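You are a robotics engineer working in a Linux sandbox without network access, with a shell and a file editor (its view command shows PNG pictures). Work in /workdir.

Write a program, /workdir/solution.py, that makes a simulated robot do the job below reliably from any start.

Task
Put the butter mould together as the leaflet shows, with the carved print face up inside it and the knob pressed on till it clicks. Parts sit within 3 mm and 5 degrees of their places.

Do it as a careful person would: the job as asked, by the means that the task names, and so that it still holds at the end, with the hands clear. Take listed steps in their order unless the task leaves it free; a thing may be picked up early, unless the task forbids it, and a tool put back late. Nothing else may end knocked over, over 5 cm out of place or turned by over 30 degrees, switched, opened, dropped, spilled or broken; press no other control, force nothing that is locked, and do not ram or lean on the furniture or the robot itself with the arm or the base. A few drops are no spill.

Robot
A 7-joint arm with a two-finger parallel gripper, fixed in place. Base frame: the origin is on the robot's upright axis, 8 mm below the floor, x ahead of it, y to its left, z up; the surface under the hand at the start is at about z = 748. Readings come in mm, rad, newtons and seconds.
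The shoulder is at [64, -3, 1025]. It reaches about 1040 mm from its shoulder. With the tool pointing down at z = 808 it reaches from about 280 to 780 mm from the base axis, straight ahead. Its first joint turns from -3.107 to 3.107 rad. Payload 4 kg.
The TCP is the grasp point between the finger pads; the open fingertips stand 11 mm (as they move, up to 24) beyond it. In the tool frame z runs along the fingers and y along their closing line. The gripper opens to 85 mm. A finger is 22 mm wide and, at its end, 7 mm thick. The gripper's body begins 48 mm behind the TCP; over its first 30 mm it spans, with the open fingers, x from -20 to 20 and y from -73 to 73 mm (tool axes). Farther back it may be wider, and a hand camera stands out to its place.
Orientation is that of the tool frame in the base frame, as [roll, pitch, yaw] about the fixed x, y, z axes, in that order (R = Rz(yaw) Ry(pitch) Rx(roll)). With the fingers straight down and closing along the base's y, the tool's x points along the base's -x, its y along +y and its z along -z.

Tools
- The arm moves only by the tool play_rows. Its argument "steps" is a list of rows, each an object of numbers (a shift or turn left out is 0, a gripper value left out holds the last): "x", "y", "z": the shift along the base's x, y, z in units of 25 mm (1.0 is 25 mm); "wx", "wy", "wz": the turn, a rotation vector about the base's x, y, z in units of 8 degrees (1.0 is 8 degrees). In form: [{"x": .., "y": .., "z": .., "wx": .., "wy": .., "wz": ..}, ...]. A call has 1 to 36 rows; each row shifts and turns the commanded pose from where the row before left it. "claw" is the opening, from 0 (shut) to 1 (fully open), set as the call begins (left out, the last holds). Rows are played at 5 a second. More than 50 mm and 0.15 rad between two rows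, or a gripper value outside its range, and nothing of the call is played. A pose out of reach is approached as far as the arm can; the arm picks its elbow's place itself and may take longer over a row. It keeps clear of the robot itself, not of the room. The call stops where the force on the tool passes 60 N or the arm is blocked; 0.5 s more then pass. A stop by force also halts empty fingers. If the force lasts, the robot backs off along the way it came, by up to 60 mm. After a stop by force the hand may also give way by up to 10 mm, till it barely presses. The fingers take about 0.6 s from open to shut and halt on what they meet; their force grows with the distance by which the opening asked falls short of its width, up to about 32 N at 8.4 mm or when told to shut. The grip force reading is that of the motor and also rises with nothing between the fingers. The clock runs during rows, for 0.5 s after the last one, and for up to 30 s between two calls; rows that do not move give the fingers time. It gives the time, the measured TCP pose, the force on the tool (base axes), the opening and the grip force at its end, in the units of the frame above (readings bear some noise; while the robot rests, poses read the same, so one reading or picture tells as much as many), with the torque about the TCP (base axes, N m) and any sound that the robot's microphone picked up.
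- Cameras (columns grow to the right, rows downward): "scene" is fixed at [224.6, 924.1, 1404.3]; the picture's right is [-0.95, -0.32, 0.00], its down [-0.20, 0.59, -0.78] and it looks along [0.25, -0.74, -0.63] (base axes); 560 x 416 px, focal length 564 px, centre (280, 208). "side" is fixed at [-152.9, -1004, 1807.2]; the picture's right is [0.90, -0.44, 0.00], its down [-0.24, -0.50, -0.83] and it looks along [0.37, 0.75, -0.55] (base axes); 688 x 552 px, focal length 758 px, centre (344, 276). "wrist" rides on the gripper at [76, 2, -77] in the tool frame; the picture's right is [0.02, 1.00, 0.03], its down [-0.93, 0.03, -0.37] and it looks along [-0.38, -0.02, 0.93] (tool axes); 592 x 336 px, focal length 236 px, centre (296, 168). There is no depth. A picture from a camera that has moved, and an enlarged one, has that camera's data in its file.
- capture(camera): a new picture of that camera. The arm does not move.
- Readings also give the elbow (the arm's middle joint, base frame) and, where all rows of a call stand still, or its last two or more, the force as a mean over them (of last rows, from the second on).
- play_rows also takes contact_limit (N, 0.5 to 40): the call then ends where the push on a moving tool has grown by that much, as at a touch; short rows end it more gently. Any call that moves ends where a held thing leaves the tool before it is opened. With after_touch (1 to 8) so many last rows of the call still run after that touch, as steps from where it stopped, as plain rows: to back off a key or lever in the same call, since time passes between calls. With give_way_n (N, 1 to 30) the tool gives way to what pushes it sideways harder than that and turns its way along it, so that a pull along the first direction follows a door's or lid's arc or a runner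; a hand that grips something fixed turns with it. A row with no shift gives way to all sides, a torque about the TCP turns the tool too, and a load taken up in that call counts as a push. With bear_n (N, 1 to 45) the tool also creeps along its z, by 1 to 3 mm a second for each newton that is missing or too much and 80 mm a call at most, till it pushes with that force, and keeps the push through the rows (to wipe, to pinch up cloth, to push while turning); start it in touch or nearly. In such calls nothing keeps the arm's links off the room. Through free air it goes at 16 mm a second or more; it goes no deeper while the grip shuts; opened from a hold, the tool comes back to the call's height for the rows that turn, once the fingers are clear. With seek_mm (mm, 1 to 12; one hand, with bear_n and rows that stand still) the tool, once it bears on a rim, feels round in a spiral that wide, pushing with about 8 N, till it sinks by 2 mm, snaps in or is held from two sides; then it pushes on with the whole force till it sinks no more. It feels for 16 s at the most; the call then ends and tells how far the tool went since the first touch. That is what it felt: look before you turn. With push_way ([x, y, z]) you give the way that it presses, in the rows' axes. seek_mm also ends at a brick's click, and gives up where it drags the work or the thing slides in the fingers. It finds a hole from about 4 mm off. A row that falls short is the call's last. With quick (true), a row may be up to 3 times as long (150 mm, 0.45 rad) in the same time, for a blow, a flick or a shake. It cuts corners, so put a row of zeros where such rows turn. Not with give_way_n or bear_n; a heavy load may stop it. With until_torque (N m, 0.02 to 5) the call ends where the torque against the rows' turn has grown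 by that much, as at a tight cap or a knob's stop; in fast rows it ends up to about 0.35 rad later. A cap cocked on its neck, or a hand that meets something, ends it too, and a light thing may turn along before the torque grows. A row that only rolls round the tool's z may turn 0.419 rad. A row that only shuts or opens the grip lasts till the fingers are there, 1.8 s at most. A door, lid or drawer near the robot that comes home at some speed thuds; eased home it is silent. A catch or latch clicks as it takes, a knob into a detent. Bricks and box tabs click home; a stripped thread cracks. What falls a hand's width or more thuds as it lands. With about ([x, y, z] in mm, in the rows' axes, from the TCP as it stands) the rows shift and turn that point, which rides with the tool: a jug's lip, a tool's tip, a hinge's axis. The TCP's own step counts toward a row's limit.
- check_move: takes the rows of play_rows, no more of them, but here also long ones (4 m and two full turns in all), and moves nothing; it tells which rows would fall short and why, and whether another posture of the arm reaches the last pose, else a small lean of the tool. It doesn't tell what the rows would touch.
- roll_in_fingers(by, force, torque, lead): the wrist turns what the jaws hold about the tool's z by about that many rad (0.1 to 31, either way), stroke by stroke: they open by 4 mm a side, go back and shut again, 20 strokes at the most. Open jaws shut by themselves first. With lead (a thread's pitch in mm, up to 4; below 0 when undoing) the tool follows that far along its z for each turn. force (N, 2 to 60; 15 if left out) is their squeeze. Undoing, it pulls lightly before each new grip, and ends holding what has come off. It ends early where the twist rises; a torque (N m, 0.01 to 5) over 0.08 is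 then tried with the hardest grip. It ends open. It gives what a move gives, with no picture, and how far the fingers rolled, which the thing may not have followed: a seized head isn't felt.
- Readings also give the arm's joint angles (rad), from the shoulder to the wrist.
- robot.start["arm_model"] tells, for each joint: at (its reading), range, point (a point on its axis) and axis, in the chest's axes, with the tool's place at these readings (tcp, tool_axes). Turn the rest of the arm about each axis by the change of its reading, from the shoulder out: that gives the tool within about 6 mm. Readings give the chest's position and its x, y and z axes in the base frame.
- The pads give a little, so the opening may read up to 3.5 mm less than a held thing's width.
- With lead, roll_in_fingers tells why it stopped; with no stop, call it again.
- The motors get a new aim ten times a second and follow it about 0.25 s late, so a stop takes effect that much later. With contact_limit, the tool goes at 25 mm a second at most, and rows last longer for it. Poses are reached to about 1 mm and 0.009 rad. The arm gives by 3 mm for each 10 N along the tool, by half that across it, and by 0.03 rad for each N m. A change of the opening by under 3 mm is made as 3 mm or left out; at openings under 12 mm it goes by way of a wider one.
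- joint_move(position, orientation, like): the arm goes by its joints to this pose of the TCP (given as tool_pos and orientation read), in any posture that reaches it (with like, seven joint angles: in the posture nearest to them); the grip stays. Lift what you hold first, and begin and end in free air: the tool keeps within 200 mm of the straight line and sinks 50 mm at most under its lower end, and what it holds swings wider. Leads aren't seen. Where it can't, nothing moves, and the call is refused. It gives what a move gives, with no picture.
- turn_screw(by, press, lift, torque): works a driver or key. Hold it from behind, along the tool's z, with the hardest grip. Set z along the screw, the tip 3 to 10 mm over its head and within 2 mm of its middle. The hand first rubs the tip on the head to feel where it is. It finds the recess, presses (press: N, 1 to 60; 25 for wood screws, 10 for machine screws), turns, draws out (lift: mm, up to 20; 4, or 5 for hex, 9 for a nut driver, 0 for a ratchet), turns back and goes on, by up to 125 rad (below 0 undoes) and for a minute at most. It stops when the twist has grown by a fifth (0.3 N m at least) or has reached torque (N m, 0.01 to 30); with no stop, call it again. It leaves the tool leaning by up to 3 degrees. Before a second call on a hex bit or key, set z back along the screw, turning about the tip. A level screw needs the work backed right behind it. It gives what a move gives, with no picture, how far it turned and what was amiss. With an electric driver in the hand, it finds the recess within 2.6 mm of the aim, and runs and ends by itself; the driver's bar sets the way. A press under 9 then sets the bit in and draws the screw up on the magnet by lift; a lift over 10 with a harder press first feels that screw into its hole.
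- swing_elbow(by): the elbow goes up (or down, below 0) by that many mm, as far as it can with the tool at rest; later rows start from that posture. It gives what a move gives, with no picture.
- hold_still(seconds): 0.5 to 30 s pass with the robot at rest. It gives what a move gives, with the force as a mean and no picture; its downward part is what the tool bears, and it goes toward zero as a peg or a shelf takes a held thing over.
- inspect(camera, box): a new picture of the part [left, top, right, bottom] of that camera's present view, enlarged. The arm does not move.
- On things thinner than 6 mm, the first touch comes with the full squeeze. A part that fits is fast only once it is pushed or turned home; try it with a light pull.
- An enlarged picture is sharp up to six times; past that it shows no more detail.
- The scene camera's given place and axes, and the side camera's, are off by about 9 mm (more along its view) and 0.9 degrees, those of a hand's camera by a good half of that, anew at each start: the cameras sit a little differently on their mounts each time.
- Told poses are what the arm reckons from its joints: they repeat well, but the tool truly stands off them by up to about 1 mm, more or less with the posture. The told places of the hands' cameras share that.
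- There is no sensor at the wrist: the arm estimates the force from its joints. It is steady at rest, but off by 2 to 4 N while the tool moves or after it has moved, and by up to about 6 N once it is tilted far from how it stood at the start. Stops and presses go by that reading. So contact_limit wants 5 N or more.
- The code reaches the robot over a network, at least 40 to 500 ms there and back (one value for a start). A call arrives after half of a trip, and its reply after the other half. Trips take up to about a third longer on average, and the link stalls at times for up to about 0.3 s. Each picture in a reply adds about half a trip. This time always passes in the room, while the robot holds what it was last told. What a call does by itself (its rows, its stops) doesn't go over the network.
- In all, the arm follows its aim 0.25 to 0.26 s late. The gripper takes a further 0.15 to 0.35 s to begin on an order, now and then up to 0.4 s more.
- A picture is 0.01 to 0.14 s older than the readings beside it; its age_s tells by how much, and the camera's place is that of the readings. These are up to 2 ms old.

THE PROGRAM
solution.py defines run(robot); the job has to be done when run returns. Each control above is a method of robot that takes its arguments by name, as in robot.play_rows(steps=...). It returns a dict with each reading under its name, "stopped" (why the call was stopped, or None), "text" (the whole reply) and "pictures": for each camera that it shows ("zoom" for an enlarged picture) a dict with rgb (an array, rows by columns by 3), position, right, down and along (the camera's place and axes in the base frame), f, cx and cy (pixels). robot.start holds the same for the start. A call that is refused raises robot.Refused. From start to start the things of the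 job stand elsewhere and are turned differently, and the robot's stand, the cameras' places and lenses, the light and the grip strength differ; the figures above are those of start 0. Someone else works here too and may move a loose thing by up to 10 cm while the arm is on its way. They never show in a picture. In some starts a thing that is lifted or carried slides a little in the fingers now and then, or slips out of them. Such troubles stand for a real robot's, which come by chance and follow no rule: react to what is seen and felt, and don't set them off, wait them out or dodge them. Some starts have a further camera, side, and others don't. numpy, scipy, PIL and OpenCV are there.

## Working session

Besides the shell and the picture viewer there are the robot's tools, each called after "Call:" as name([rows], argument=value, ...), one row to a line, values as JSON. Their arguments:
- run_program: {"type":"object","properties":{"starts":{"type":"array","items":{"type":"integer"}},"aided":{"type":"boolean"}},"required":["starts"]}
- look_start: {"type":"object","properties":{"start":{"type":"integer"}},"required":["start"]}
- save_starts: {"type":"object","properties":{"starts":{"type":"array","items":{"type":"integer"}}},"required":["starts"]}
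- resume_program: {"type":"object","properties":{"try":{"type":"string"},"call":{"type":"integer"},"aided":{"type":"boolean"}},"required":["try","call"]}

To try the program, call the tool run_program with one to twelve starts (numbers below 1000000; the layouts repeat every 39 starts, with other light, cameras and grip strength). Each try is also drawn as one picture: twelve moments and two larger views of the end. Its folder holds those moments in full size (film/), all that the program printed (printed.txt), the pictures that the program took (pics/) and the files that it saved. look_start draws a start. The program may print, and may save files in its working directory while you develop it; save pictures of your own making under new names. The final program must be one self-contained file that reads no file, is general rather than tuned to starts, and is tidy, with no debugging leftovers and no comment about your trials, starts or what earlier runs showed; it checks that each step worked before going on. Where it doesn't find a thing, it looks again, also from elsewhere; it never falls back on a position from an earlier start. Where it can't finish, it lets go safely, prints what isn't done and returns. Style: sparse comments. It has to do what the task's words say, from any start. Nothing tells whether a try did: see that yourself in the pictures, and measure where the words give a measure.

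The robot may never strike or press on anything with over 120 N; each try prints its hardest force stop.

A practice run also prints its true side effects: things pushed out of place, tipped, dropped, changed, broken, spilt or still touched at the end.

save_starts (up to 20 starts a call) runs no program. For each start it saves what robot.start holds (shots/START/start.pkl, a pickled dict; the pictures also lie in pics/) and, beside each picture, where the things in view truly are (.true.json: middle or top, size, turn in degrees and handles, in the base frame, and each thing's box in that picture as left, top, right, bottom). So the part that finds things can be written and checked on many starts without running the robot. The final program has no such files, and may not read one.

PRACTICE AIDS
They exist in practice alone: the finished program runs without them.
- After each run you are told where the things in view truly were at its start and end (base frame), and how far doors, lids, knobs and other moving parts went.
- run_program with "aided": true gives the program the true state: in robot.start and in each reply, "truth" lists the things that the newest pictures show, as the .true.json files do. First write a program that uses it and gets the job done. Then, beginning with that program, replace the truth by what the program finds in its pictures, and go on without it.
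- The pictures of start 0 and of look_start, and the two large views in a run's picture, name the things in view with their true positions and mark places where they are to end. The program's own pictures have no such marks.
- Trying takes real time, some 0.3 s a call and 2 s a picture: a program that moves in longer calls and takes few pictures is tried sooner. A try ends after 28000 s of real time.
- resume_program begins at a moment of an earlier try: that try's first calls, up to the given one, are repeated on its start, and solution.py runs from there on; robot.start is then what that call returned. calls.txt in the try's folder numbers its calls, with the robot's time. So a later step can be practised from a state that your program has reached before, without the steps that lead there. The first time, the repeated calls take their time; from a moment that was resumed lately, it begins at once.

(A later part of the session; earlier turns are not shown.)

```bash
cd /workdir && cat src/d_find.py
```

```text
# ---------------------------------------------------------------- searching pictures for parts

DIRECTIONS, COARSE = 8, 3


class Clues:
    """The edges in a view that no known part explains, and how far one sees past the known parts."""

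    def __init__(self, view, known=()):
        self.view, image = view, view.image
        level = cv2.GaussianBlur(image.mean(2), (0, 0), 1.5)
        slopes = [cv2.Sobel(image, cv2.CV_32F, *order) / (8 * level[..., None] + 640) for order in ((1, 0), (0, 1))]
        xx, xy, yy = ((a * b).sum(2) for a, b in itertools.combinations_with_replacement(slopes, 2))
        angle = np.arctan2(2 * xy, xx - yy) / 2
        dx, dy = (np.int16(1000 * np.sqrt(xx + yy) * f(angle)) for f in (np.cos, np.sin))
        self.edges = cv2.Canny(dx, dy, 16, 30, L2gradient=True)
        self.direction = (angle / np.pi + 0.5) * DIRECTIONS
        self.blue = np.uint8(image[..., 2] > 1.12 * image[..., 0] + 6)
        self.bare = cv2.distanceTransform(self.blue, cv2.DIST_L2, 3)
        uv = np.stack(np.meshgrid(*(np.arange(1, n + COARSE, COARSE) for n in view.size)), -1)
        self.depth = np.full(uv.shape[:2], 2000.0)
        self.rays = view.rays(uv.reshape(-1, 2)) * 2000
        self.taken, self.points, self.met = np.zeros_like(self.edges), np.zeros((0, 3)), np.zeros(0)
        for screen in view.screens:
            self.cover(screen, 3.0)
        self.explain(known)

    def confine(self, top):
        """Leave out the table's rim and what lies beside it."""
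        eye = self.view.T[:3, 3]
        height = eye[2] - top[0, 2]
        beyond, above = (outside(top, eye + self.rays * h / np.maximum(-self.rays[:, 2:], 1)).reshape(self.depth.shape)
                         for h in (height, height - 110))
        self.depth[(beyond > 35) & (above > 0)] = 0
        rim = cv2.HoughLinesP(cv2.dilate(self.edges * self.enlarged(beyond > -15), np.ones((2, 2))), 1, 0.25 * DEG, 60,
                              minLineLength=140 * self.view.f / height, maxLineGap=3)
        if rim is not None:
            cv2.polylines(self.taken, rim.reshape(-1, 2, 2), False, 1, 2)
        self.edges[self.taken > 0] = 0

    def enlarged(self, mask):
        return mask.repeat(COARSE, 0).repeat(COARSE, 1)[:self.view.size[1], :self.view.size[0]]

    def cover(self, part, grow=-0.15):
        eye = self.view.T[:3, 3]
        share = part.free_way(eye, eye + self.rays, grow).reshape(self.depth.shape)
        self.depth = np.minimum(self.depth, 2000 * share)
        if part.kind not in THINGS:
            self.edges[self.enlarged(share < 1)] = 0
        kept = part.free_way(eye, self.points) >= 1
        self.points, self.met = self.points[kept], self.met[kept]

    def explain(self, parts):
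        view = self.view
        for part in parts:
            self.cover(part)
        for part in parts:
            others = [p for p in parts if p is not part]
            samples, (points, _, met) = view.edge_samples(part, others), view.support(part, others)
            ends = [view.project(apply(part.T, samples[:, :3] + s * samples[:, 3:]))[0] for s in (-2, 2)]
            cv2.polylines(self.taken, np.int32(np.stack(ends, 1).round()), False, 1, 2)
            self.points, self.met = np.vstack([self.points, points]), np.r_[self.met, met]
        self.edges[self.taken > 0] = 0
        self.__dict__.pop("to_edge", None)

    def weigh(self, part, known):
        """For and against a part: its own new edges should show, and the known edges behind it shouldn't."""
        points, weight, met = self.view.support(part, known)
        u, v = np.int32(self.view.project(points)[0].round()).T
        weight, met = weight * np.where(self.taken[v, u], 0.2, 1), np.where(self.bare[v, u] > 3, 0, met)
        hidden = self.met[part.free_way(self.view.T[:3, 3], self.points, -2.5) < 1]
        return weight @ met + 0.1 * (1 - hidden).sum(), weight.sum() + 0.1 * len(hidden)

    def to_edge(self):
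        """For each direction, every pixel's distance to an edge that runs that way."""
        apart = (np.abs((self.direction - k + DIRECTIONS / 2) % DIRECTIONS - DIRECTIONS / 2) for k in range(DIRECTIONS))
        return np.minimum([cv2.distanceTransform(np.uint8((self.edges == 0) | (d > 0.85)), cv2.DIST_L2, 3) for d in apart], 999)

    def locate(self, local):
        """The pixels of points in the camera's frame, their scale, and whether they can be seen."""
        scale = self.view.f / np.maximum(local[2], 1)
        u, v = (np.int32(local[i] * scale + np.float32(self.view.centre[i] + 0.5)) for i in (0, 1))
        seen = (local[2] > 20) & (u > 1) & (v > 1) & (u < self.view.size[0] - 2) & (v < self.view.size[1] - 2)
        u, v = u * seen, v * seen
        return u, v, scale, seen & (local[2] < self.depth[v // COARSE, u // COARSE] + 5)

    def carves(self, points, tolerance):
        """Whether the bare table shows through each point, and whether the point is in sight at all."""
        u, v, scale, seen = self.locate(np.moveaxis(np.float32(apply(inv(self.view.T), points)), -1, 0))
        return seen & (self.bare[v, u] > 1.5 + tolerance * scale), seen

    def tally(self, marks, Ts, tolerance):
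        """For each pose, how many of the landmarks meet an edge, and how many are in sight."""
        local, marks = np.float32(inv(self.view.T) @ Ts), np.float32(marks)
        at, along, inward, most, least = marks[:, :3], marks[:, 3:6], marks[:, 6:9], marks[:, 9], marks[:, 10]
        turn = local[:, :3, :3].swapaxes(0, 1)
        points, run = turn @ at.T + local[:, :3, 3].T[..., None], turn @ along.T
        u, v, scale, seen = self.locate(points)
        aside = np.sqrt(np.maximum((points * points).sum(0) - (points * run).sum(0) ** 2, 0))
        behind = -(points * (turn @ inward.T)).sum(0)
        seen &= (behind < most * aside) & (behind >= least * aside)
        du, dv = run[:2] * points[2] - points[:2] * run[2]
        seen &= (du * du + dv * dv > (0.3 * points[2]) ** 2) & (self.taken[v, u] == 0)
        way = np.int32(np.arctan2(dv, du) * np.float32(DIRECTIONS / np.pi) + np.float32(DIRECTIONS + 0.5)) % DIRECTIONS
        near = np.maximum(1 - (self.to_edge[way, v, u] / (1.5 + tolerance * scale)) ** 2, 0)
        return (np.where(self.bare[v, u] > 2 + tolerance * scale, -1, near) * seen).sum(1), seen.sum(1)


def rate(shape, Ts, clues, tolerance, count=80):
    """A rough rating, up to 1, of how well each pose explains the clues."""
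    marks, found, total = shape.landmarks(count), np.zeros(len(Ts)), np.full(len(Ts), 0.2 * count)
    middles = spread(Ts, shape.middle[None])[:, 0]
    for clue in clues:
        uv, local = clue.view.project(middles)
        beyond = np.maximum(-uv, uv - clue.view.size).max(1) * np.maximum(local[:, 2], 1) / clue.view.f
        shown = np.flatnonzero(beyond < shape.radius)
        for rows in np.array_split(shown, len(shown) // 1000 + 1):
            met, seen = clue.tally(marks, Ts[rows], tolerance)
            found[rows] += met
            total[rows] += seen
    return found / total


def distinct_best(shape, Ts, rating, count, cell):
    """The best poses, with no two in the same cell of places."""
    order = np.argsort(-rating)[:40 * count]
    corners = spread(Ts[order], box(*zip(shape.lo, shape.hi)))
    keys = np.round(np.c_[corners.mean(1), corners.std(1), (corners[..., 0] * corners[..., 1]).mean(1)
                          / shape.radius - corners[..., 0].mean(1) * corners[..., 1].mean(1) / shape.radius] / cell)
    return Ts[order[np.sort(np.unique(keys, axis=0, return_index=True)[1])[:count]]]


def sift(shape, seeds, clues, freedom, stages, axes=np.eye(4)):
    """Narrow the seeds down to a few poses, shaking the best at each stage along and about the free axes."""
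    chance, Ts = np.random.default_rng(0), seeds
    for k, (tolerance, keep, shakes) in enumerate(stages):
        Ts = distinct_best(shape, Ts, rate(shape, Ts, clues, tolerance, 80 if k else 40), keep, 1.2 * tolerance)
        parents = np.repeat(Ts, shakes, axis=0)
        steps = chance.normal(size=(len(parents), 6)) * freedom * tolerance * np.repeat((0.5, 0.6 / shape.radius), 3)
        steps *= chance.choice((0.4, 1.0), (len(parents), 1))
        middles = spread(parents, shape.middle[None])[:, 0]
        parents[:, :3, 3] -= middles
        Ts = np.vstack([Ts, poses(middles + steps[:, :3] @ axes[:3, :3].T, steps[:, 3:] @ axes[:3, :3].T) @ parents])
    return Ts


def resting(kind, up, yaw, at):
    """The pose of a part that rests with its middle over a point, with one of its own directions up."""
    T = spin(Z, yaw) @ pose(turn=swing(up, Z))
    return shifted(T, at - np.r_[apply(T, SHAPES[kind].middle)[:2], apply(T, SHAPES[kind].corners)[:, 2].min()])


def laid_out(kind, ups, spots, relief, clues, step, tolerance):
    """Poses of a part laid at the spots in every heading, without those that the bare table shows through."""
    shape, found = SHAPES[kind], [np.zeros((0, 4, 4))]
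    probes = shape.core[far_apart(shape.core, 24)]
    for up in ups:
        level = resting(kind, up, 0, np.zeros(3))
        weight = apply(level, shape.core[norm(shape.core - shape.middle).argmin()])
        under = np.c_[spots[:, :2], relief.under(spots)]
        carved, seen = np.any([c.carves(under + weight[2] * Z, tolerance + norm(weight[:2])) for c in clues], axis=0)
        at = under[seen & ~carved & (under[:, 2] < relief.table + 125)]
        turn = np.pi if any(np.allclose(same[:3, :3] @ up, up) for same in SAME[kind][1:]) else 2 * np.pi
        for yaw in np.arange(0, turn, min(0.9 * step / shape.radius, 0.2)) if kind != "knob" or up[2] < 0.9 else (0,):
            Ts = poses(at * (1, 1, 0), 0 * at) @ spin(Z, yaw) @ level
            points = spread(Ts, probes)
            rise = (relief.under(points) - points[..., 2]).max(1) + apply(level, probes)[:, 2].min()
            Ts[:, 2, 3] += rise
            points[..., 2] += rise[:, None]
            kept = np.flatnonzero(rise < relief.table + 125)
            for clue in clues:
                kept = kept[~clue.carves(points[kept, :8], tolerance)[0].any(1)]
            found.append(Ts[kept])
    return np.vstack(found)


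def table_top(clues, table):
    """The outline of the table's blue top."""
    spots = box(np.arange(100, 1100, 10.0), np.arange(-800, 1000, 10.0), (table,))
    blue, seen = np.sum([clue.carves(spots, 0) for clue in clues], axis=0)
    _, patches = cv2.connectedComponents(np.uint8(2 * blue > seen).reshape(100, -1), connectivity=4)
    spots = spots[patches.ravel() == 1 + np.bincount(patches.ravel(), minlength=2)[1:].argmax()]
    check(len(spots) > 200, "the table isn't to be seen")
    return spots[ConvexHull(spots[:, :2]).vertices]


def outside(top, points):
    sides = ConvexHull(top[:, :2]).equations
    return (points[:, :2] @ sides[:, :2].T + sides[:, 2]).max(1)


def spots_on(top, step, margin=20.0):
    spots = box(*(np.arange(lo - margin, hi + margin, step) for lo, hi in zip(top.min(0)[:2], top.max(0)[:2])), top[:1, 2])
    return spots[outside(top, spots) < margin]


def base_poses(views, table):
    """A few rough poses, one of which should be the base's."""
    shape, clues = SHAPES["base"], [Clues(view) for view in views]
    seeds = laid_out("base", [Z], spots_on(table_top(clues, table), 12), Relief(table, []), clues, 12, 10)
    Ts = sift(shape, np.vstack([seeds, [np.eye(4)]]), clues, (1, 1, 0.5, 0, 0, 1), [(14, 200, 10), (10, 60, 20), (6, 60, 0)])
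    return [shifted(T, (table - T[2, 3]) * Z) for T in distinct_best(shape, Ts, -np.arange(len(Ts)), 3, 60)]


def overlap(part, others):
    core = apply(part.T, part.shape.core[::7])
    return sum((p.distance(core) < -1).mean() for p in others)


def missing(parts):
    return list((collections.Counter(THINGS) - collections.Counter(p.kind for p in parts)).elements())


LEVEL, FREE = np.array([1, 1, 0, 0, 0, 1]), np.ones(6)
FOUND, IN_SIGHT, CARVED = 0.62, 8.0, 0.028


class Search:
    """Finds parts in a set of views, each among the edges that those found before it leave unexplained."""

    def __init__(self, views, known, top, centre=None, radius=np.inf):
        self.views, self.known, self.top, self.hunches = views, list(known), top, []
        self.centre, self.radius = top[0] if centre is None else centre, radius
        for view in views:
            align(view, self.known)
        self.clues = [Clues(view, self.known) for view in views]
        for clue in self.clues:
            clue.confine(top)

    def complete(self, sure):
        """Add what is missing and can be found: first whatever surely stands upright, then the rest, lying anyhow."""
        for kind in ["leaflet"] * all(p.kind != "leaflet" for p in self.known) + missing(self.known):
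            part = self.upright(kind)
            dbg("upright", kind, part.middle.round(), part.score)
            if part.score > (sure if kind in UPS else FOUND):
                self.add(part)
        for kind in (kind for kind in missing(self.known) if kind in UPS):
            part = best([self.upright(kind), self.level(kind)])
            dbg("level", kind, part.middle.round(), part.score, part.T[2, :3])
            if part.score < 0.8:
                rival = self.tilted(kind)
                dbg("tilted", kind, rival.middle.round(), rival.score, rival.T[2, :3])
                part = rival if rival.score > part.score + 0.03 else part
            if part.score > FOUND:
                self.add(part)
            elif part.score > 0.35:
                self.hunches.append(part)
        return self.known, self.hunches

    def add(self, part):
        if part.kind == "print":
            part.T = face_up(part, self.views, self.known)
        if part.kind == "side board":
            part.T = way_round(part, self.views, self.known)
        self.known.append(part)
        for clue in self.clues:
            if part.shape.radius > 120:
                align(clue.view, self.known)
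            clue.explain([part])

    def spots(self, step):
        spots = spots_on(self.top, step)
        return spots[(norm((spots - self.centre)[:, :2]) < self.radius) & (norm((spots - SHOULDER)[:, :2]) < 920)]

    def lying(self, kind, ups, step, on=None):
        relief = Relief(self.top[0, 2], self.known if on is None else on)
        return laid_out(kind, ups, self.spots(step), relief, self.clues, step, step)

    def slots(self, kind):
        """The places made for the part, and poses on the way into them."""
        racks = [p.T @ pose(RACK[kind]) for p in self.known if p.kind == "block" and kind in RACK]
        seats = [p.T @ shifted(place, up * Z) for p in self.known for name, places, depth, _ in STEPS
                 if p.kind == "base" and name == kind for place in places for up in np.arange(0, depth + 3, 3.0)]
        return np.reshape(racks + seats, (-1, 4, 4))

    def upright(self, kind):
        if kind == "leaflet":
            spots = spots_on(self.top, 12, 60)
            facing = np.outer(np.arctan2(spots[:, 1], spots[:, 0]), Z)
            return self.pursue(kind, np.vstack([poses(spots, facing + a * Z) for a in np.arange(-1, 1, 0.05)]), LEVEL, 12)
        step = 12 if kind in ("base", "block") else 8
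        homes = [p.T @ T @ pose(RACK[kind]) for p in self.known if p.kind == "block" and kind in RACK for T in SAME["block"]]
        return self.pursue(kind, self.lying(kind, [Z], step), LEVEL, step, homes)

    def level(self, kind):
        return self.pursue(kind, self.lying(kind, UPS[kind], 8), LEVEL, 8)

    def tilted(self, kind):
        ups = unit(box(*[np.linspace(-1, 1, 12)] * 3))
        ups = ups[np.all([ups @ (1, 2, 4) >= apply(same, ups) @ (1, 2, 4) - same[:3, 3] @ (1, 2, 4) - 1e-6 for same in SAME[kind]], axis=0)]
        ups = ups[far_apart(ups, 70 // len(SAME[kind]) + 3)]
        return self.pursue(kind, np.vstack([self.slots(kind), self.lying(kind, ups, 14)]), FREE, 12)

    def pursue(self, kind, seeds, freedom, tolerance, likely=()):
        shape, free = SHAPES[kind], freedom is FREE
        stages = [(tolerance, 1500, 14), (8, 600, 25), (5, 200, 50), (3.5, 60, 100), (2, 20, 150), (1.5, 20, 0)] if free \
            else [(tolerance, 400, 10), (5, 100, 15), (2.5, 30, 20), (1.5, 20, 0)]
        Ts = sift(shape, np.vstack([seeds, [np.eye(4)]]), self.clues, freedom, stages)
        parts = [self.fitted(kind, T, free) for T in [*likely, *distinct_best(shape, Ts, -np.arange(len(Ts)), 4, 8)]]
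        return best(parts + [self.fitted(kind, best(parts).turned(turn), free) for turn in ALIKE.get(kind, ())])

    def fitted(self, kind, T, free):
        part = Part(kind, T)
        fit([part], self.views, self.known, (4, 4, 4, 0.1, 0.1, 0.1) if free else (4, 4, 1, 0.003, 0.003, 0.1), reaches=(4, 3, 2, 1.2, 0.7))
        found, total = np.sum([clue.weigh(part, self.known) for clue in self.clues], axis=0)
        sunk = max(0, self.top[0, 2] - part.corners[:, 2].min() - 3)
        part.score = found / (total + 3) - 4 * overlap(part, self.known) - 0.04 * sunk
        return part


def face_up(part, views, others):
    """The print's pose, or the one turned over, whichever has the more finely patterned face as its top."""
    def pattern(T):
        points, found = apply(T, box(np.arange(-42, 43, 1.5), np.arange(-12, 13, 1.5), part.shape.hi[2:])), []
        for view in views:
            seen = view.sees(points, others)
            if seen.mean() > 0.5 and unit(view.T[:3, 3] - T[:3, 3]) @ T[:3, 2] > 0.3:
                grey = np.log(view.colours(view.project(points)[0]).mean(1) + 20).reshape(-1, 17)
                found.append(np.median(np.abs(grey - cv2.GaussianBlur(grey, (0, 0), 2.5)).ravel()[seen]))
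        return np.median(found) if found else CARVED

    return max(part.T, part.turned(np.pi * X), key=pattern)


def way_round(part, views, others, margin=0.0):
    """The side board's pose, or a turned one if its grooves and notches are better met by more than the margin."""
    def edges(T):
        return [view.support(part.at(T), others) for view in views]

    def lead(T):
        total = 8 * (T[2, 2] - part.T[2, 2])
        for (ours, _, met), (theirs, _, matched) in zip(edges(T), present):
            apart = norm(ours[:, None] - theirs) > 1.3
            total += (met[apart.all(1)] - 0.35).sum() - (matched[apart.all(0)] - 0.35).sum()
        return total

    present, rivals = edges(part.T), [part.turned(turn) for turn in ALIKE[part.kind]]
    dbg("way round", np.round([lead(T) for T in rivals]), margin)
    return [part.T, *rivals][np.argmax([margin, *map(lead, rivals)])]


def refind(part, views, scene, axes, slack, span, guesses=(), enough=0.9):
    """The part as the views show it: probably within the slack of its pose along and about the axes, surely within the span."""
    def fitted(T):
        copy = part.at(T)
        fit([copy], views, scene, slack, axes, (3.5, 3, 2, 1.5, 1, 0.7, 0.5))
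        return copy

    found = best(map(fitted, [part.T, *guesses]))
    if found.score < enough and found.shown > IN_SIGHT:
        steps = box(*(np.arange(lo, hi + 1e-6, step) for lo, hi, step in zip(*span, np.repeat((3, 0.06), 3))))
        seeds = axes @ poses(steps[:, :3], steps[:, 3:]) @ inv(axes) @ part.T
        Ts = sift(part.shape, seeds, [Clues(view, scene) for view in views], np.minimum(slack / np.repeat((2, 0.03), 3), 1) ** 2,
                  [(3, 200, 10), (1.5, 60, 20), (0.8, 20, 0)], axes)
        rival = best(map(fitted, distinct_best(part.shape, Ts, -np.arange(len(Ts)), 5, 3)))
        if rival.score > found.score + min(0.02 + np.dot(gap(found.T, rival.T), (0.01, 0.3)), 0.15):
            dbg("rival", found.score, rival.score)
            found = rival
    return found


def reconciled(part, views):
    """The part as each view shows it by itself, and the shift of the camera that makes the views agree."""
    slack, span = np.array((8, 8, 8, 0.015, 0.015, 0.03)), np.outer((-1, 1), (30, 30, 18, 0, 0, 0))
    sightings = [refind(part, [view], [], pose(part.middle), slack, span, enough=1) for view in views]
    terms = np.vstack([np.c_[np.eye(3), -view.T[:3, :3]] for view in views] + [0.2 * np.eye(6)[3:]])
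    middle, shift = np.linalg.lstsq(terms, np.ravel([p.middle for p in sightings] + [0 * Z]), rcond=None)[0].reshape(2, 3)
    found = part.at(shifted(part.T, middle - part.middle))
    found.score = joint_score(sightings)
    return found, shift
```

```bash
cd /workdir && cat src/f_plan.py src/g_bench.py
```

```text
# ---------------------------------------------------------------- choosing grasps

PLAY, STAND_OFF = 14.0, 70.0
HOP = 4.0

# tool: where the hand goes, in the part's frame; square: the same once the part lies flat against the pads.
Grasp = collections.namedtuple("Grasp", "cost tool square width opening")


@functools.lru_cache(None)
def hand_points(width, play=PLAY):
    """Points on the fingers, gripping and parted, and points on the rest of the hand and on its way in."""
    tips = np.vstack([fingers(o).skin(9.0) for o in (width, min(FULL_OPENING, width + play))])
    near = tips[:, 2] > fingertip(width) - 42
    standing_off = np.vstack([fingers(FULL_OPENING).skin(22.0), CAMERA.corners]) - STAND_OFF * Z
    return tips[near], np.vstack([tips[~near][::3], WRIST.skin(26.0), CAMERA.skin(22.0), standing_off])


def contact(shape, tools, width, give=1.5):
    """The area over which both pads touch the shape at each tool pose, and its centre."""
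    pad = box(np.arange(-10, 11, 4.0), (0,), fingertip(width) - np.arange(1.5, 36, 3.0))
    touch = np.all([shape.distance(spread(tools, pad + s * (width / 2 - give) * Y).reshape(-1, 3)) < 0
                    for s in (-1, 1)], axis=0).reshape(len(tools), -1)
    return 12.0 * touch.sum(1), (spread(tools, pad) * touch[..., None]).sum(1) / np.maximum(touch.sum(1), 1)[:, None]


@functools.lru_cache(None)
def grasps(kind):
    """The tool poses (in the part's frame) that hold a part, their widths, and how poor each hold is."""
    shape, found = SHAPES[kind], []
    weight = shape.core.mean(0)
    for axis, width, points in JAWS[kind]:
        square = np.eye(4)
        square[:3, 1:3] = np.c_[axis, X if axis[2] else -Z]
        square[:3, 0] = np.cross(*square[:3, 1:3].T)
        turns = [square @ spin(Y, a * DEG) for a in np.arange(0, 360, 7.5)]
        reaches = [pose((depth - fingertip(width)) * Z) for depth in np.arange(-9.5, 28, 3.0)]
        tools = np.array([pose(p) @ R @ D for p in points for R in turns for D in reaches])
        area, centre = contact(shape, tools, width)
        cost = 120 / np.maximum(area, 1) + (norm(centre - weight) / 45) ** 2
        body = hand_points(width)[1]
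        body = body[norm(body) < 2 * shape.radius + 40]
        for T, c in zip(tools[area >= 90], cost[area >= 90]):
            found += [(G, width, c) for G in (T, T @ HALF_TURN) if shape.distance(apply(G, body)).min() > 4]
    return tuple(np.array(column) for column in zip(*found))


class Relief:
    """The height of whatever stands on the table, on a millimetre grid."""
    CORNER, SIZE = np.array([-200, -900]), np.array([1400, 2000])

    def __init__(self, table, parts):
        self.table, self.height, self.grown = table, np.full(self.SIZE[::-1], table, np.float32), {}
        for part in parts:
            for solid, faces in zip(part.shape.solids, part.shape.faces):
                cells = self.cells(apply(part.T, solid))
                lo, hi = cells.min(0), cells.max(0) + 1
                inside = cv2.fillConvexPoly(np.zeros((hi - lo)[::-1], np.uint8), cv2.convexHull(cells - lo), 1)
                x, y = np.meshgrid(*(np.arange(a, b) for a, b in zip(lo + self.CORNER, hi + self.CORNER)))
                top = np.min([-(a * x + b * y + d) / c for a, b, c, d in faces @ inv(part.T) if c > 0.2], axis=0)
                patch = self.height[lo[1]:hi[1], lo[0]:hi[0]]
                np.maximum(patch, np.minimum(top, apply(part.T, solid)[:, 2].max()), out=patch, where=inside > 0)

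    def cells(self, points):
        return np.clip(np.round(points[..., :2] - self.CORNER), 0, self.SIZE - 1).astype(np.int32)

    def under(self, points):
        cells = self.cells(points)
        return self.height[cells[..., 1], cells[..., 0]]

    def headroom(self, points, margin):
        """How far the points stay above everything within the margin of them."""
        if margin not in self.grown:
            form = cv2.MORPH_ELLIPSE if margin < 10 else cv2.MORPH_RECT
            self.grown[margin] = cv2.dilate(self.height, cv2.getStructuringElement(form, (2 * margin + 1,) * 2))
        cells = self.cells(points)
        return (points[..., 2] - self.grown[margin][cells[..., 1], cells[..., 0]]).min(-1)

    def room(self, top, points):
        """The distance from each point to the nearest thing, or to the rim of the table's top."""
        free = cv2.fillConvexPoly(np.zeros(self.height.shape, np.uint8), cv2.convexHull(self.cells(top)), 1)
        cells = self.cells(points)
        return cv2.distanceTransform(free * (self.height < self.table + 1), cv2.DIST_L2, 5)[cells[..., 1], cells[..., 0]]

    def stops(self, top, part):
        """Poses in which the part can rest at a few roomy spots in easy reach."""
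        spots = spots_on(top, 20.0)
        room, out = self.room(top, spots), norm((spots - SHOULDER)[:, :2])
        merit = np.minimum(room, part.shape.radius + 60) - 0.3 * np.abs(out - 500) - 0.05 * norm(spots - part.middle) \
            - 0.3 * np.maximum(outside(top, spots) + 150, 0)
        chosen = []
        for i in np.argsort(-merit):
            if room[i] > 40 and 360 < out[i] < 680 and all(norm(spots[i] - s) > 120 for s in chosen):
                chosen.append(spots[i])
        ups = [Z] if part.kind == "plunger" else UPS[part.kind]
        Ts = np.reshape([resting(part.kind, up, a * DEG, at) for at in chosen[:4] for up in ups for a in range(0, 360, 30)], (-1, 4, 4))
        return Ts[self.room(top, spread(Ts, part.shape.skin(15.0))).min(1) > 15]


def open_shifts(free):
    """The level shifts that can be made along a straight way that is free throughout."""
    ways = (itertools.takewhile(free, np.outer(range(10, 200, 10), way)) for way in ring(24))
    return np.array([0 * Z, *itertools.chain(*ways)])


def effort(tools, widths, relief, spare=1.5, play=PLAY):
    """How awkward each tool pose is; infinite where the arm can't take it or the hand would hit something."""
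    lean = np.arccos(np.clip(-tools[:, 2, 2], -1, 1))
    twist, bend, roll = wrist_angles(tools)
    far = np.maximum(stretch(tools), stretch(shifted(tools, 25 * Z)))
    turned = np.maximum(np.abs(wrist_roll(tools)), np.abs(roll) * (bend > 0.4))
    fine = (lean < 70 * DEG) & (far < ARM_REACH - spare) & (stretch(tools) > ARM_FOLD + spare) & (bend < WRIST_BEND - 0.05) \
        & (turned < 2.85 - 0.05 * spare) & ((np.abs(twist) < 2.0) | (bend < 0.3))
    for width in np.unique(widths[fine]):
        these = fine & (widths == width)
        tips, body = hand_points(width, play)
        fine[these] = (relief.headroom(spread(tools[these], tips), 2) > spare) \
            & (relief.headroom(spread(tools[these], body), 9) > 4 * spare)
    cost = (lean / 0.6) ** 2 + 0.04 * turned ** 2 + (np.maximum(far - 690, 0) / 60) ** 2 + 3 * np.maximum(0.35 - bend, 0)
    return np.where(fine, cost, np.inf)


class Plan:
    """Ways to bring a part to one of its seats, setting it down at the stops for new grips as needed."""

    def __init__(self, kind, seats, relief, stops=()):
        self.relief, (self.grips, self.widths, self.poor) = relief, grasps(kind)
        self.goals, self.seats = np.array([*seats, *stops]), len(seats)
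        efforts = np.array([effort(T @ self.grips, self.widths, relief) for T in self.goals], np.float32)
        self.rest = np.where(np.arange(len(self.goals)) < self.seats, 0, np.inf)
        for _ in range(4):
            self.onward = (efforts + self.rest[:, None]).min(0) + self.poor
            self.rest[self.seats:] = HOP + (efforts[self.seats:] + self.onward).min(1)

    def grasp(self, part, refused=()):
        """The best way to take the part. One at the end of the arm's reach is tipped towards the robot."""
        foot = np.r_[part.middle[:2], part.corners[:, 2].min()]
        ways = []
        for tip in (0, 3.5, 7) if norm((foot - SHOULDER)[:2]) > 680 else (0,):
            tools = pose(foot, unit(np.cross(foot - SHOULDER, Z)) * tip * DEG) @ pose(-foot) @ part.T @ self.grips
            play = PLAY + 2 * np.ptp(part.corners[:, 2]) * tip * DEG
            cost = effort(tools, self.widths, self.relief, play=round(play)) + self.onward + 0.25 * tip
            for tool in refused:
                cost[(np.abs(tools - tool) < (0.2, 0.2, 0.2, 20)).all((1, 2))] += 3
            i = cost.argmin()
            ways.append(Grasp(cost[i], inv(part.T) @ tools[i], self.grips[i], self.widths[i], self.widths[i] + play))
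        return min(ways, key=lambda way: way.cost)

    def goal(self, grip, width):
        """The index of the best goal for the part as it is held, and the cost of the way from there."""
        cost = effort(self.goals @ grip, np.full(len(self.goals), width), self.relief, -0.5) + self.rest
        return int(cost.argmin()), cost.min()


# ---------------------------------------------------------------- keeping track of the table

TABLE = 745.0
STATIONS = [(450, -150), (680, -150), (700, 150), (640, 450), (440, 450), (460, 150)]
LENS = (8, 0.02, 0.002)
SEATS = {kind: places for kind, places, _, _ in STEPS}


def all_round(lean, distance):
    return [(yaw, lean, distance) for yaw in (-125, -45, 45, 125)]


class Bench:
    """Where everything stands, and the moves and looks that keep this up to date."""

    def __init__(self, robot):
        self.arm = Arm(robot)
        self.eye, self.onlooker = Camera(self.arm, "wrist"), None
        self.table, self.top, self.base = TABLE, None, None
        self.placed, self.loose = [], []
        self.held, self.grip, self.width = None, None, None

    @property
    def mould(self):
        return [self.base] + self.placed if self.base else []

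    @property
    def scene(self):
        return self.mould + self.loose

    def besides(self, part):
        return [p for p in self.scene if p is not part]

    def seat_of(self, part):
        """The part's nearest place on the base."""
        seat = min((self.base.T @ place @ same for place in SEATS[part.kind] for same in SAME[part.kind]),
                   key=lambda T: np.dot(gap(T, part.T), (1, 50)))
        return seat @ spin(Z, heading(part.T) - heading(seat)) if part.kind == "knob" else seat

    def seated(self, part, high=0.0, within=4.0, askew=4.5 * DEG):
        """Whether the part is in its place, or no more than so high above it."""
        if part.kind not in SEATS:
            return False
        seat = self.seat_of(part)
        off = part.middle - part.at(seat).middle
        high = max(high, {"plunger": 4.5, "knob": 6.0}.get(part.kind, 2.8))
        return norm(off[:2]) < within and -within < off[2] < high and gap(seat, part.T)[1] < askew

    def fast(self, part):
        """Whether a placed part needs no further check, because the next one sits rightly on it or it has clicked."""
        if part.kind == "knob":
            return part in self.placed and self.arm.clicked
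        return part in self.placed and any(p.kind == {"print": "plunger", "plunger": "knob"}.get(part.kind) for p in self.placed)

    def sort(self, parts):
        self.placed = [p for p in parts if self.seated(p)]
        self.loose = [p for p in parts if p not in self.mould]
        for part in self.placed:
            part.T = self.seat_of(part)

    def load(self):
        """Points on the hand and on what it holds, in the tool's frame."""
        if self.held:
            return np.vstack([*hand_points(self.width, 0), apply(self.grip, self.held.shape.skin(15.0))])
        return np.vstack(hand_points(0, FULL_OPENING))

    def lift(self):
        """A function that tells by how much a pose is too low. The empty hand goes high, a part low."""
        relief, load = Relief(self.table, self.scene), self.load()
        clearance, floor = (38, self.table) if self.held else (24, self.table + 125)

        def lacking(T):
            points = apply(T, load)
            return max(clearance - relief.headroom(points, 22), floor - points[:, 2].min())
        return lacking

    def travel(self, goal, within=25.0, **options):
        """Go to the goal over whatever is in the way; a leaning hand goes in legs, to keep the elbow up."""
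        self.mind_posture()
        arm, there = self.arm, True
        path = arm.route(goal, self.lift())
        rows = 7 if max(arm.aim[2, 2], goal[2, 2]) > -0.87 else len(path)
        while path and there:
            there, path = arm.follow(path[:rows], 2, **options), path[rows:]
            dbg("travel", there, goal)
            self.check_hold()
            check(not arm.stopped, "the arm was stopped on its way")
            arm.raise_elbow()
        arm.aim = arm.T
        check(arm.miss(goal) < within, "the arm didn't get where it was sent")

    def check_hold(self):
        part = self.held
        if part and (abs(self.arm.opening - self.width) > 4.5 or "left the tool" in self.arm.text):
            self.held = None
            raise Mishap(f"the {part.kind} slipped out of the fingers")

    def mind_posture(self):
        arm = self.arm
        if abs(arm.joints[2]) > 0.9 or abs(arm.joints[4]) > 2 or min(arm.joints[1:6:2]) < 0:
            height = self.table + 260 + (norm(apply(self.grip, self.held.shape.corners)).max() if self.held else 0)
            arm.rise(max(0.0, height - arm.T[2, 3]), 30.0)
            arm.regain_posture(pose((480, 100, height)) @ DOWN)
            dbg("posture", arm.joints)

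    def look_from(self, viewpoint, opening, points=None):
        self.travel(leaned_into_reach(shifted(viewpoint, max(0, self.lift()(viewpoint)) * Z)), np.inf, opening=opening)
        return self.eye.view(points, 20)

    def look_round(self, centre, stances, opening=FULL_OPENING, points=None):
        """Views of the centre from all sides; a stance is a yaw and a lean in degrees, and a distance."""
        bearing = np.arctan2(*(centre - SHOULDER)[1::-1])
        return [self.look_from(self.eye.viewpoint(centre, distance, bearing + yaw * DEG, lean * DEG), opening, points)
                for yaw, lean, distance in stances[::-1 if wrist_roll(self.arm.T) > 0 else 1]]

    def side_views(self, points, moving=None):
        """The fixed camera's view of the points, provided that it agrees with what is known to stand round them."""
        if not self.onlooker:
            return []
        view = self.onlooker.view(points, 50)
        agreement = align(view, self.besides(moving), (1.5, 0.001), (4, 3, 2, 1), [moving] if moving else [])
        dbg("low", "side view", agreement, 0.6)
        return [view] if agreement > 0.45 else []

    def survey(self):
        """Look over the whole table, and again from other sides as long as something is missing."""
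        for yaw in (0, 70 * DEG, -70 * DEG):
            views = [self.look_from(self.eye.viewpoint(np.r_[spot, self.table], 390, yaw, 20 * DEG, 2 * DEG), 0)
                     for spot in STATIONS[::1 if self.arm.T[1, 3] < 150 else -1]]
            dbg("keep", "survey")
            if self.base or self.find_base(views):
                self.follow_up(self.review(views))
            if not missing(self.scene):
                break
        check(self.base, "the mould base isn't to be seen")
        self.onlooker = self.onlooker or self.calibrated(Camera(self.arm, "scene"))

    def follow_up(self, hunches):
        """Take a close look at each doubtful find."""
        for hunch in hunches:
            if hunch in self.loose or hunch.kind in missing(self.scene):
                around = hunch.middle + (hunch.shape.radius + 30) * ring(8)
                self.review(self.look_round(hunch.middle, all_round(-10, 260), points=around), hunch.middle, 70)

    def find_base(self, views):
        """Find the base, then measure it and the errors of the camera and the joints together, from all round."""
        bases = [Part("base", T) for higher in (0, -16, 16) for T in base_poses(views, self.table + higher)]
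        for base in bases:
            fit([base], views, slack=(15, 15, 15, 0, 0, 0.1), reaches=(12, 10, 8, 6, 4, 3, 2, 1.2), lens=LENS)
            for view in views:
                view.fix = np.eye(4)
        base = best(bases)
        dbg("bases", np.round([b.score for b in bases], 2), base.middle)
        if base.score < 0.55:
            return False
        stances = [(-125, 20, 230), (-60, -10, 230), (0, 25, 200), (60, -10, 230), (125, 20, 230)]
        close = self.look_round(apply(base.T, BASE_TOP * Z), stances, 0, base.corners)
        base, shift = reconciled(base, close)
        for view in views + close:
            view.fix = pose(shift)
        singly = base.score
        errors = fit([base], views + close, slack=(10, 10, 10, 0, 0, 0.1), reaches=(10, 10, 8, 8, 6, 4, 3, 2, 1.2, 0.7, 0.5), lens=LENS)
        dbg("cal", shift + errors[:3], 1000 * errors[3:].round(4), base.score, singly, base.middle)
        if base.score < max(FOUND, singly - 0.07):
            return False
        self.base, self.table = base, base.T[2, 3]
        self.eye.fix, self.arm.joint_errors = pose(shift) @ small(errors[:6]), errors[6:]
        self.arm.aim = self.arm.T
        self.top = table_top([Clues(view) for view in views], self.table)
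        return True

    def calibrated(self, camera):
        """The fixed camera, corrected so that it shows the things where the hand's camera found them."""
        view, centre = View(self.arm.robot.start["pictures"][camera.name], np.eye(4)), self.base.middle
        shifts, clues = box(*[np.arange(-60, 61, 4.0)] * 2, (0,)) @ view.T[:3, :3].T, [Clues(view)]
        shift = shifts[sum(rate(p.shape, poses(shifts, 0 * shifts) @ p.T, clues, 4) for p in self.scene).argmax()]
        view.fix = pose(turn=swing(*apply(inv(view.T), [centre + shift, centre])))
        align(view, self.scene, (15, 0.02), (8, 6, 4, 3, 2, 1.2))
        camera.fix = view.fix
        view = camera.view(self.base.corners, 50)
        agreement = align(view, self.scene, (5, 0.005), (3, 2, 1.2, 0.7, 0.5))
        camera.fix = view.fix
        dbg("onlooker", agreement, offset(np.eye(4), camera.fix))
        return camera if agreement > 0.55 else None

    def inspect_mould(self):
        centre, points = apply(self.base.T, 70 * Z), np.vstack([self.base.corners, apply(self.base.T, 165 * Z)])
        views = self.look_round(centre, all_round(-15, 290), points=points)
        self.review(views, centre, 100)

    def review(self, views, centre=np.zeros(3), radius=np.inf):
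        """Bring what is known round the centre up to date and search for what is missing; returns doubtful finds."""
        def completed(parts):
            return Search(views, parts, self.top, centre, radius).complete(sure) if missing(parts) else (parts, [])

        dbg("keep", "review", [(p.kind, p.T) for p in self.scene], self.top, centre, radius, self.eye.fix)
        sure, doubted = 0.8 if self.loose else 0.66, []
        earlier = [p for p in self.placed + self.loose if p.kind != "leaflet" and not self.fast(p)]
        self.track_mould(views, anywhere=True)
        for view in views:
            align(view, self.scene)
        parts, hunches = completed(self.scene)
        self.loose = [p for p in parts if p not in self.mould]
        for part in earlier:
            if norm((part.corners - centre)[:, :2]).min() < radius:
                found = self.relocate(part, views)
                dbg("reviewed", part.kind, offset(part.T, found.T), found.score, found.shown)
                if found.shown > IN_SIGHT:
                    part.T, part.score = found.T if found.score > 0.55 else part.T, found.score
                    doubted += [part] * int(found.score < FOUND)
        if doubted:
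            parts, hunches = completed([p for p in parts if p not in doubted])
        for part in doubted:
            if part.score > 0.42 and part.kind in missing(parts) and overlap(part, parts) < 0.1:
                parts.append(part)
        self.sort(parts)
        dbg("known", len(self.placed), "placed; missing", missing(self.scene))
        return hunches + [p for p in self.loose if p.kind in UPS and p.score < 0.76 and norm((p.middle - centre)[:2]) < 60]

    def track_mould(self, views, anywhere=False):
        """Follow the mould to where the views show it. Its slots look alike, so places round about are tried too."""
        def fitted(T):
            parts = [p.at(T @ inv(self.base.T) @ p.T) for p in self.mould]
            fit(parts, views, self.loose, (6, 6, 0.3, 0.0005, 0.0005, 0.05), reaches=(6, 4, 3, 2, 1.2, 0.7))
            return parts

        found = fitted(self.base.T)
        if found[0].shown > 4 * IN_SIGHT and joint_score(found) < 0.85:
            starts = [self.base.T @ pose(shift) for shift in 13 * ring(8)]
            if anywhere and found[0].score < 0.7:
                starts += [T @ same for T in base_poses(views, self.table) for same in SAME["base"]]
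            rival = max(map(fitted, starts), key=joint_score)
            found = rival if joint_score(rival) > joint_score(found) + 0.05 else found
        dbg("tracked", offset(self.base.T, found[0].T), found[0].score, found[0].shown)
        if found[0].shown > 4 * IN_SIGHT and found[0].score > 0.55:
            change = pose((*found[0].T[:2, 3], self.table), heading(found[0].T) * Z) @ inv(self.base.T)
            for part in self.mould:
                part.T = change @ part.T

    def relocate(self, part, views):
        """The part as the views show it, near where it is known to be."""
        if self.seated(part, 60, 6, 0.3):
            slack, span = (1, 1, 2, 0.025, 0.025, 0.015), [(0, 0, 0, -0.18, -0.18, 0), (0, 0, 30, 0.18, 0.18, 0)]
        else:
            tilt = 0.003 if np.abs(part.T[2, :3]).max() > np.cos(1 * DEG) else 0.015
            slack, span = (3, 3, 0.7, tilt, tilt, 0.04), np.outer((-1, 1), (15, 15, 0, 0, 0, 0.18))
        found = refind(part, views, self.besides(part), pose(part.middle), slack, span, enough=0.7 if self.seated(part) else 0.8)
        if part.kind == "side board":
            found.T = way_round(found, views, self.besides(part), 25)
        return found
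```

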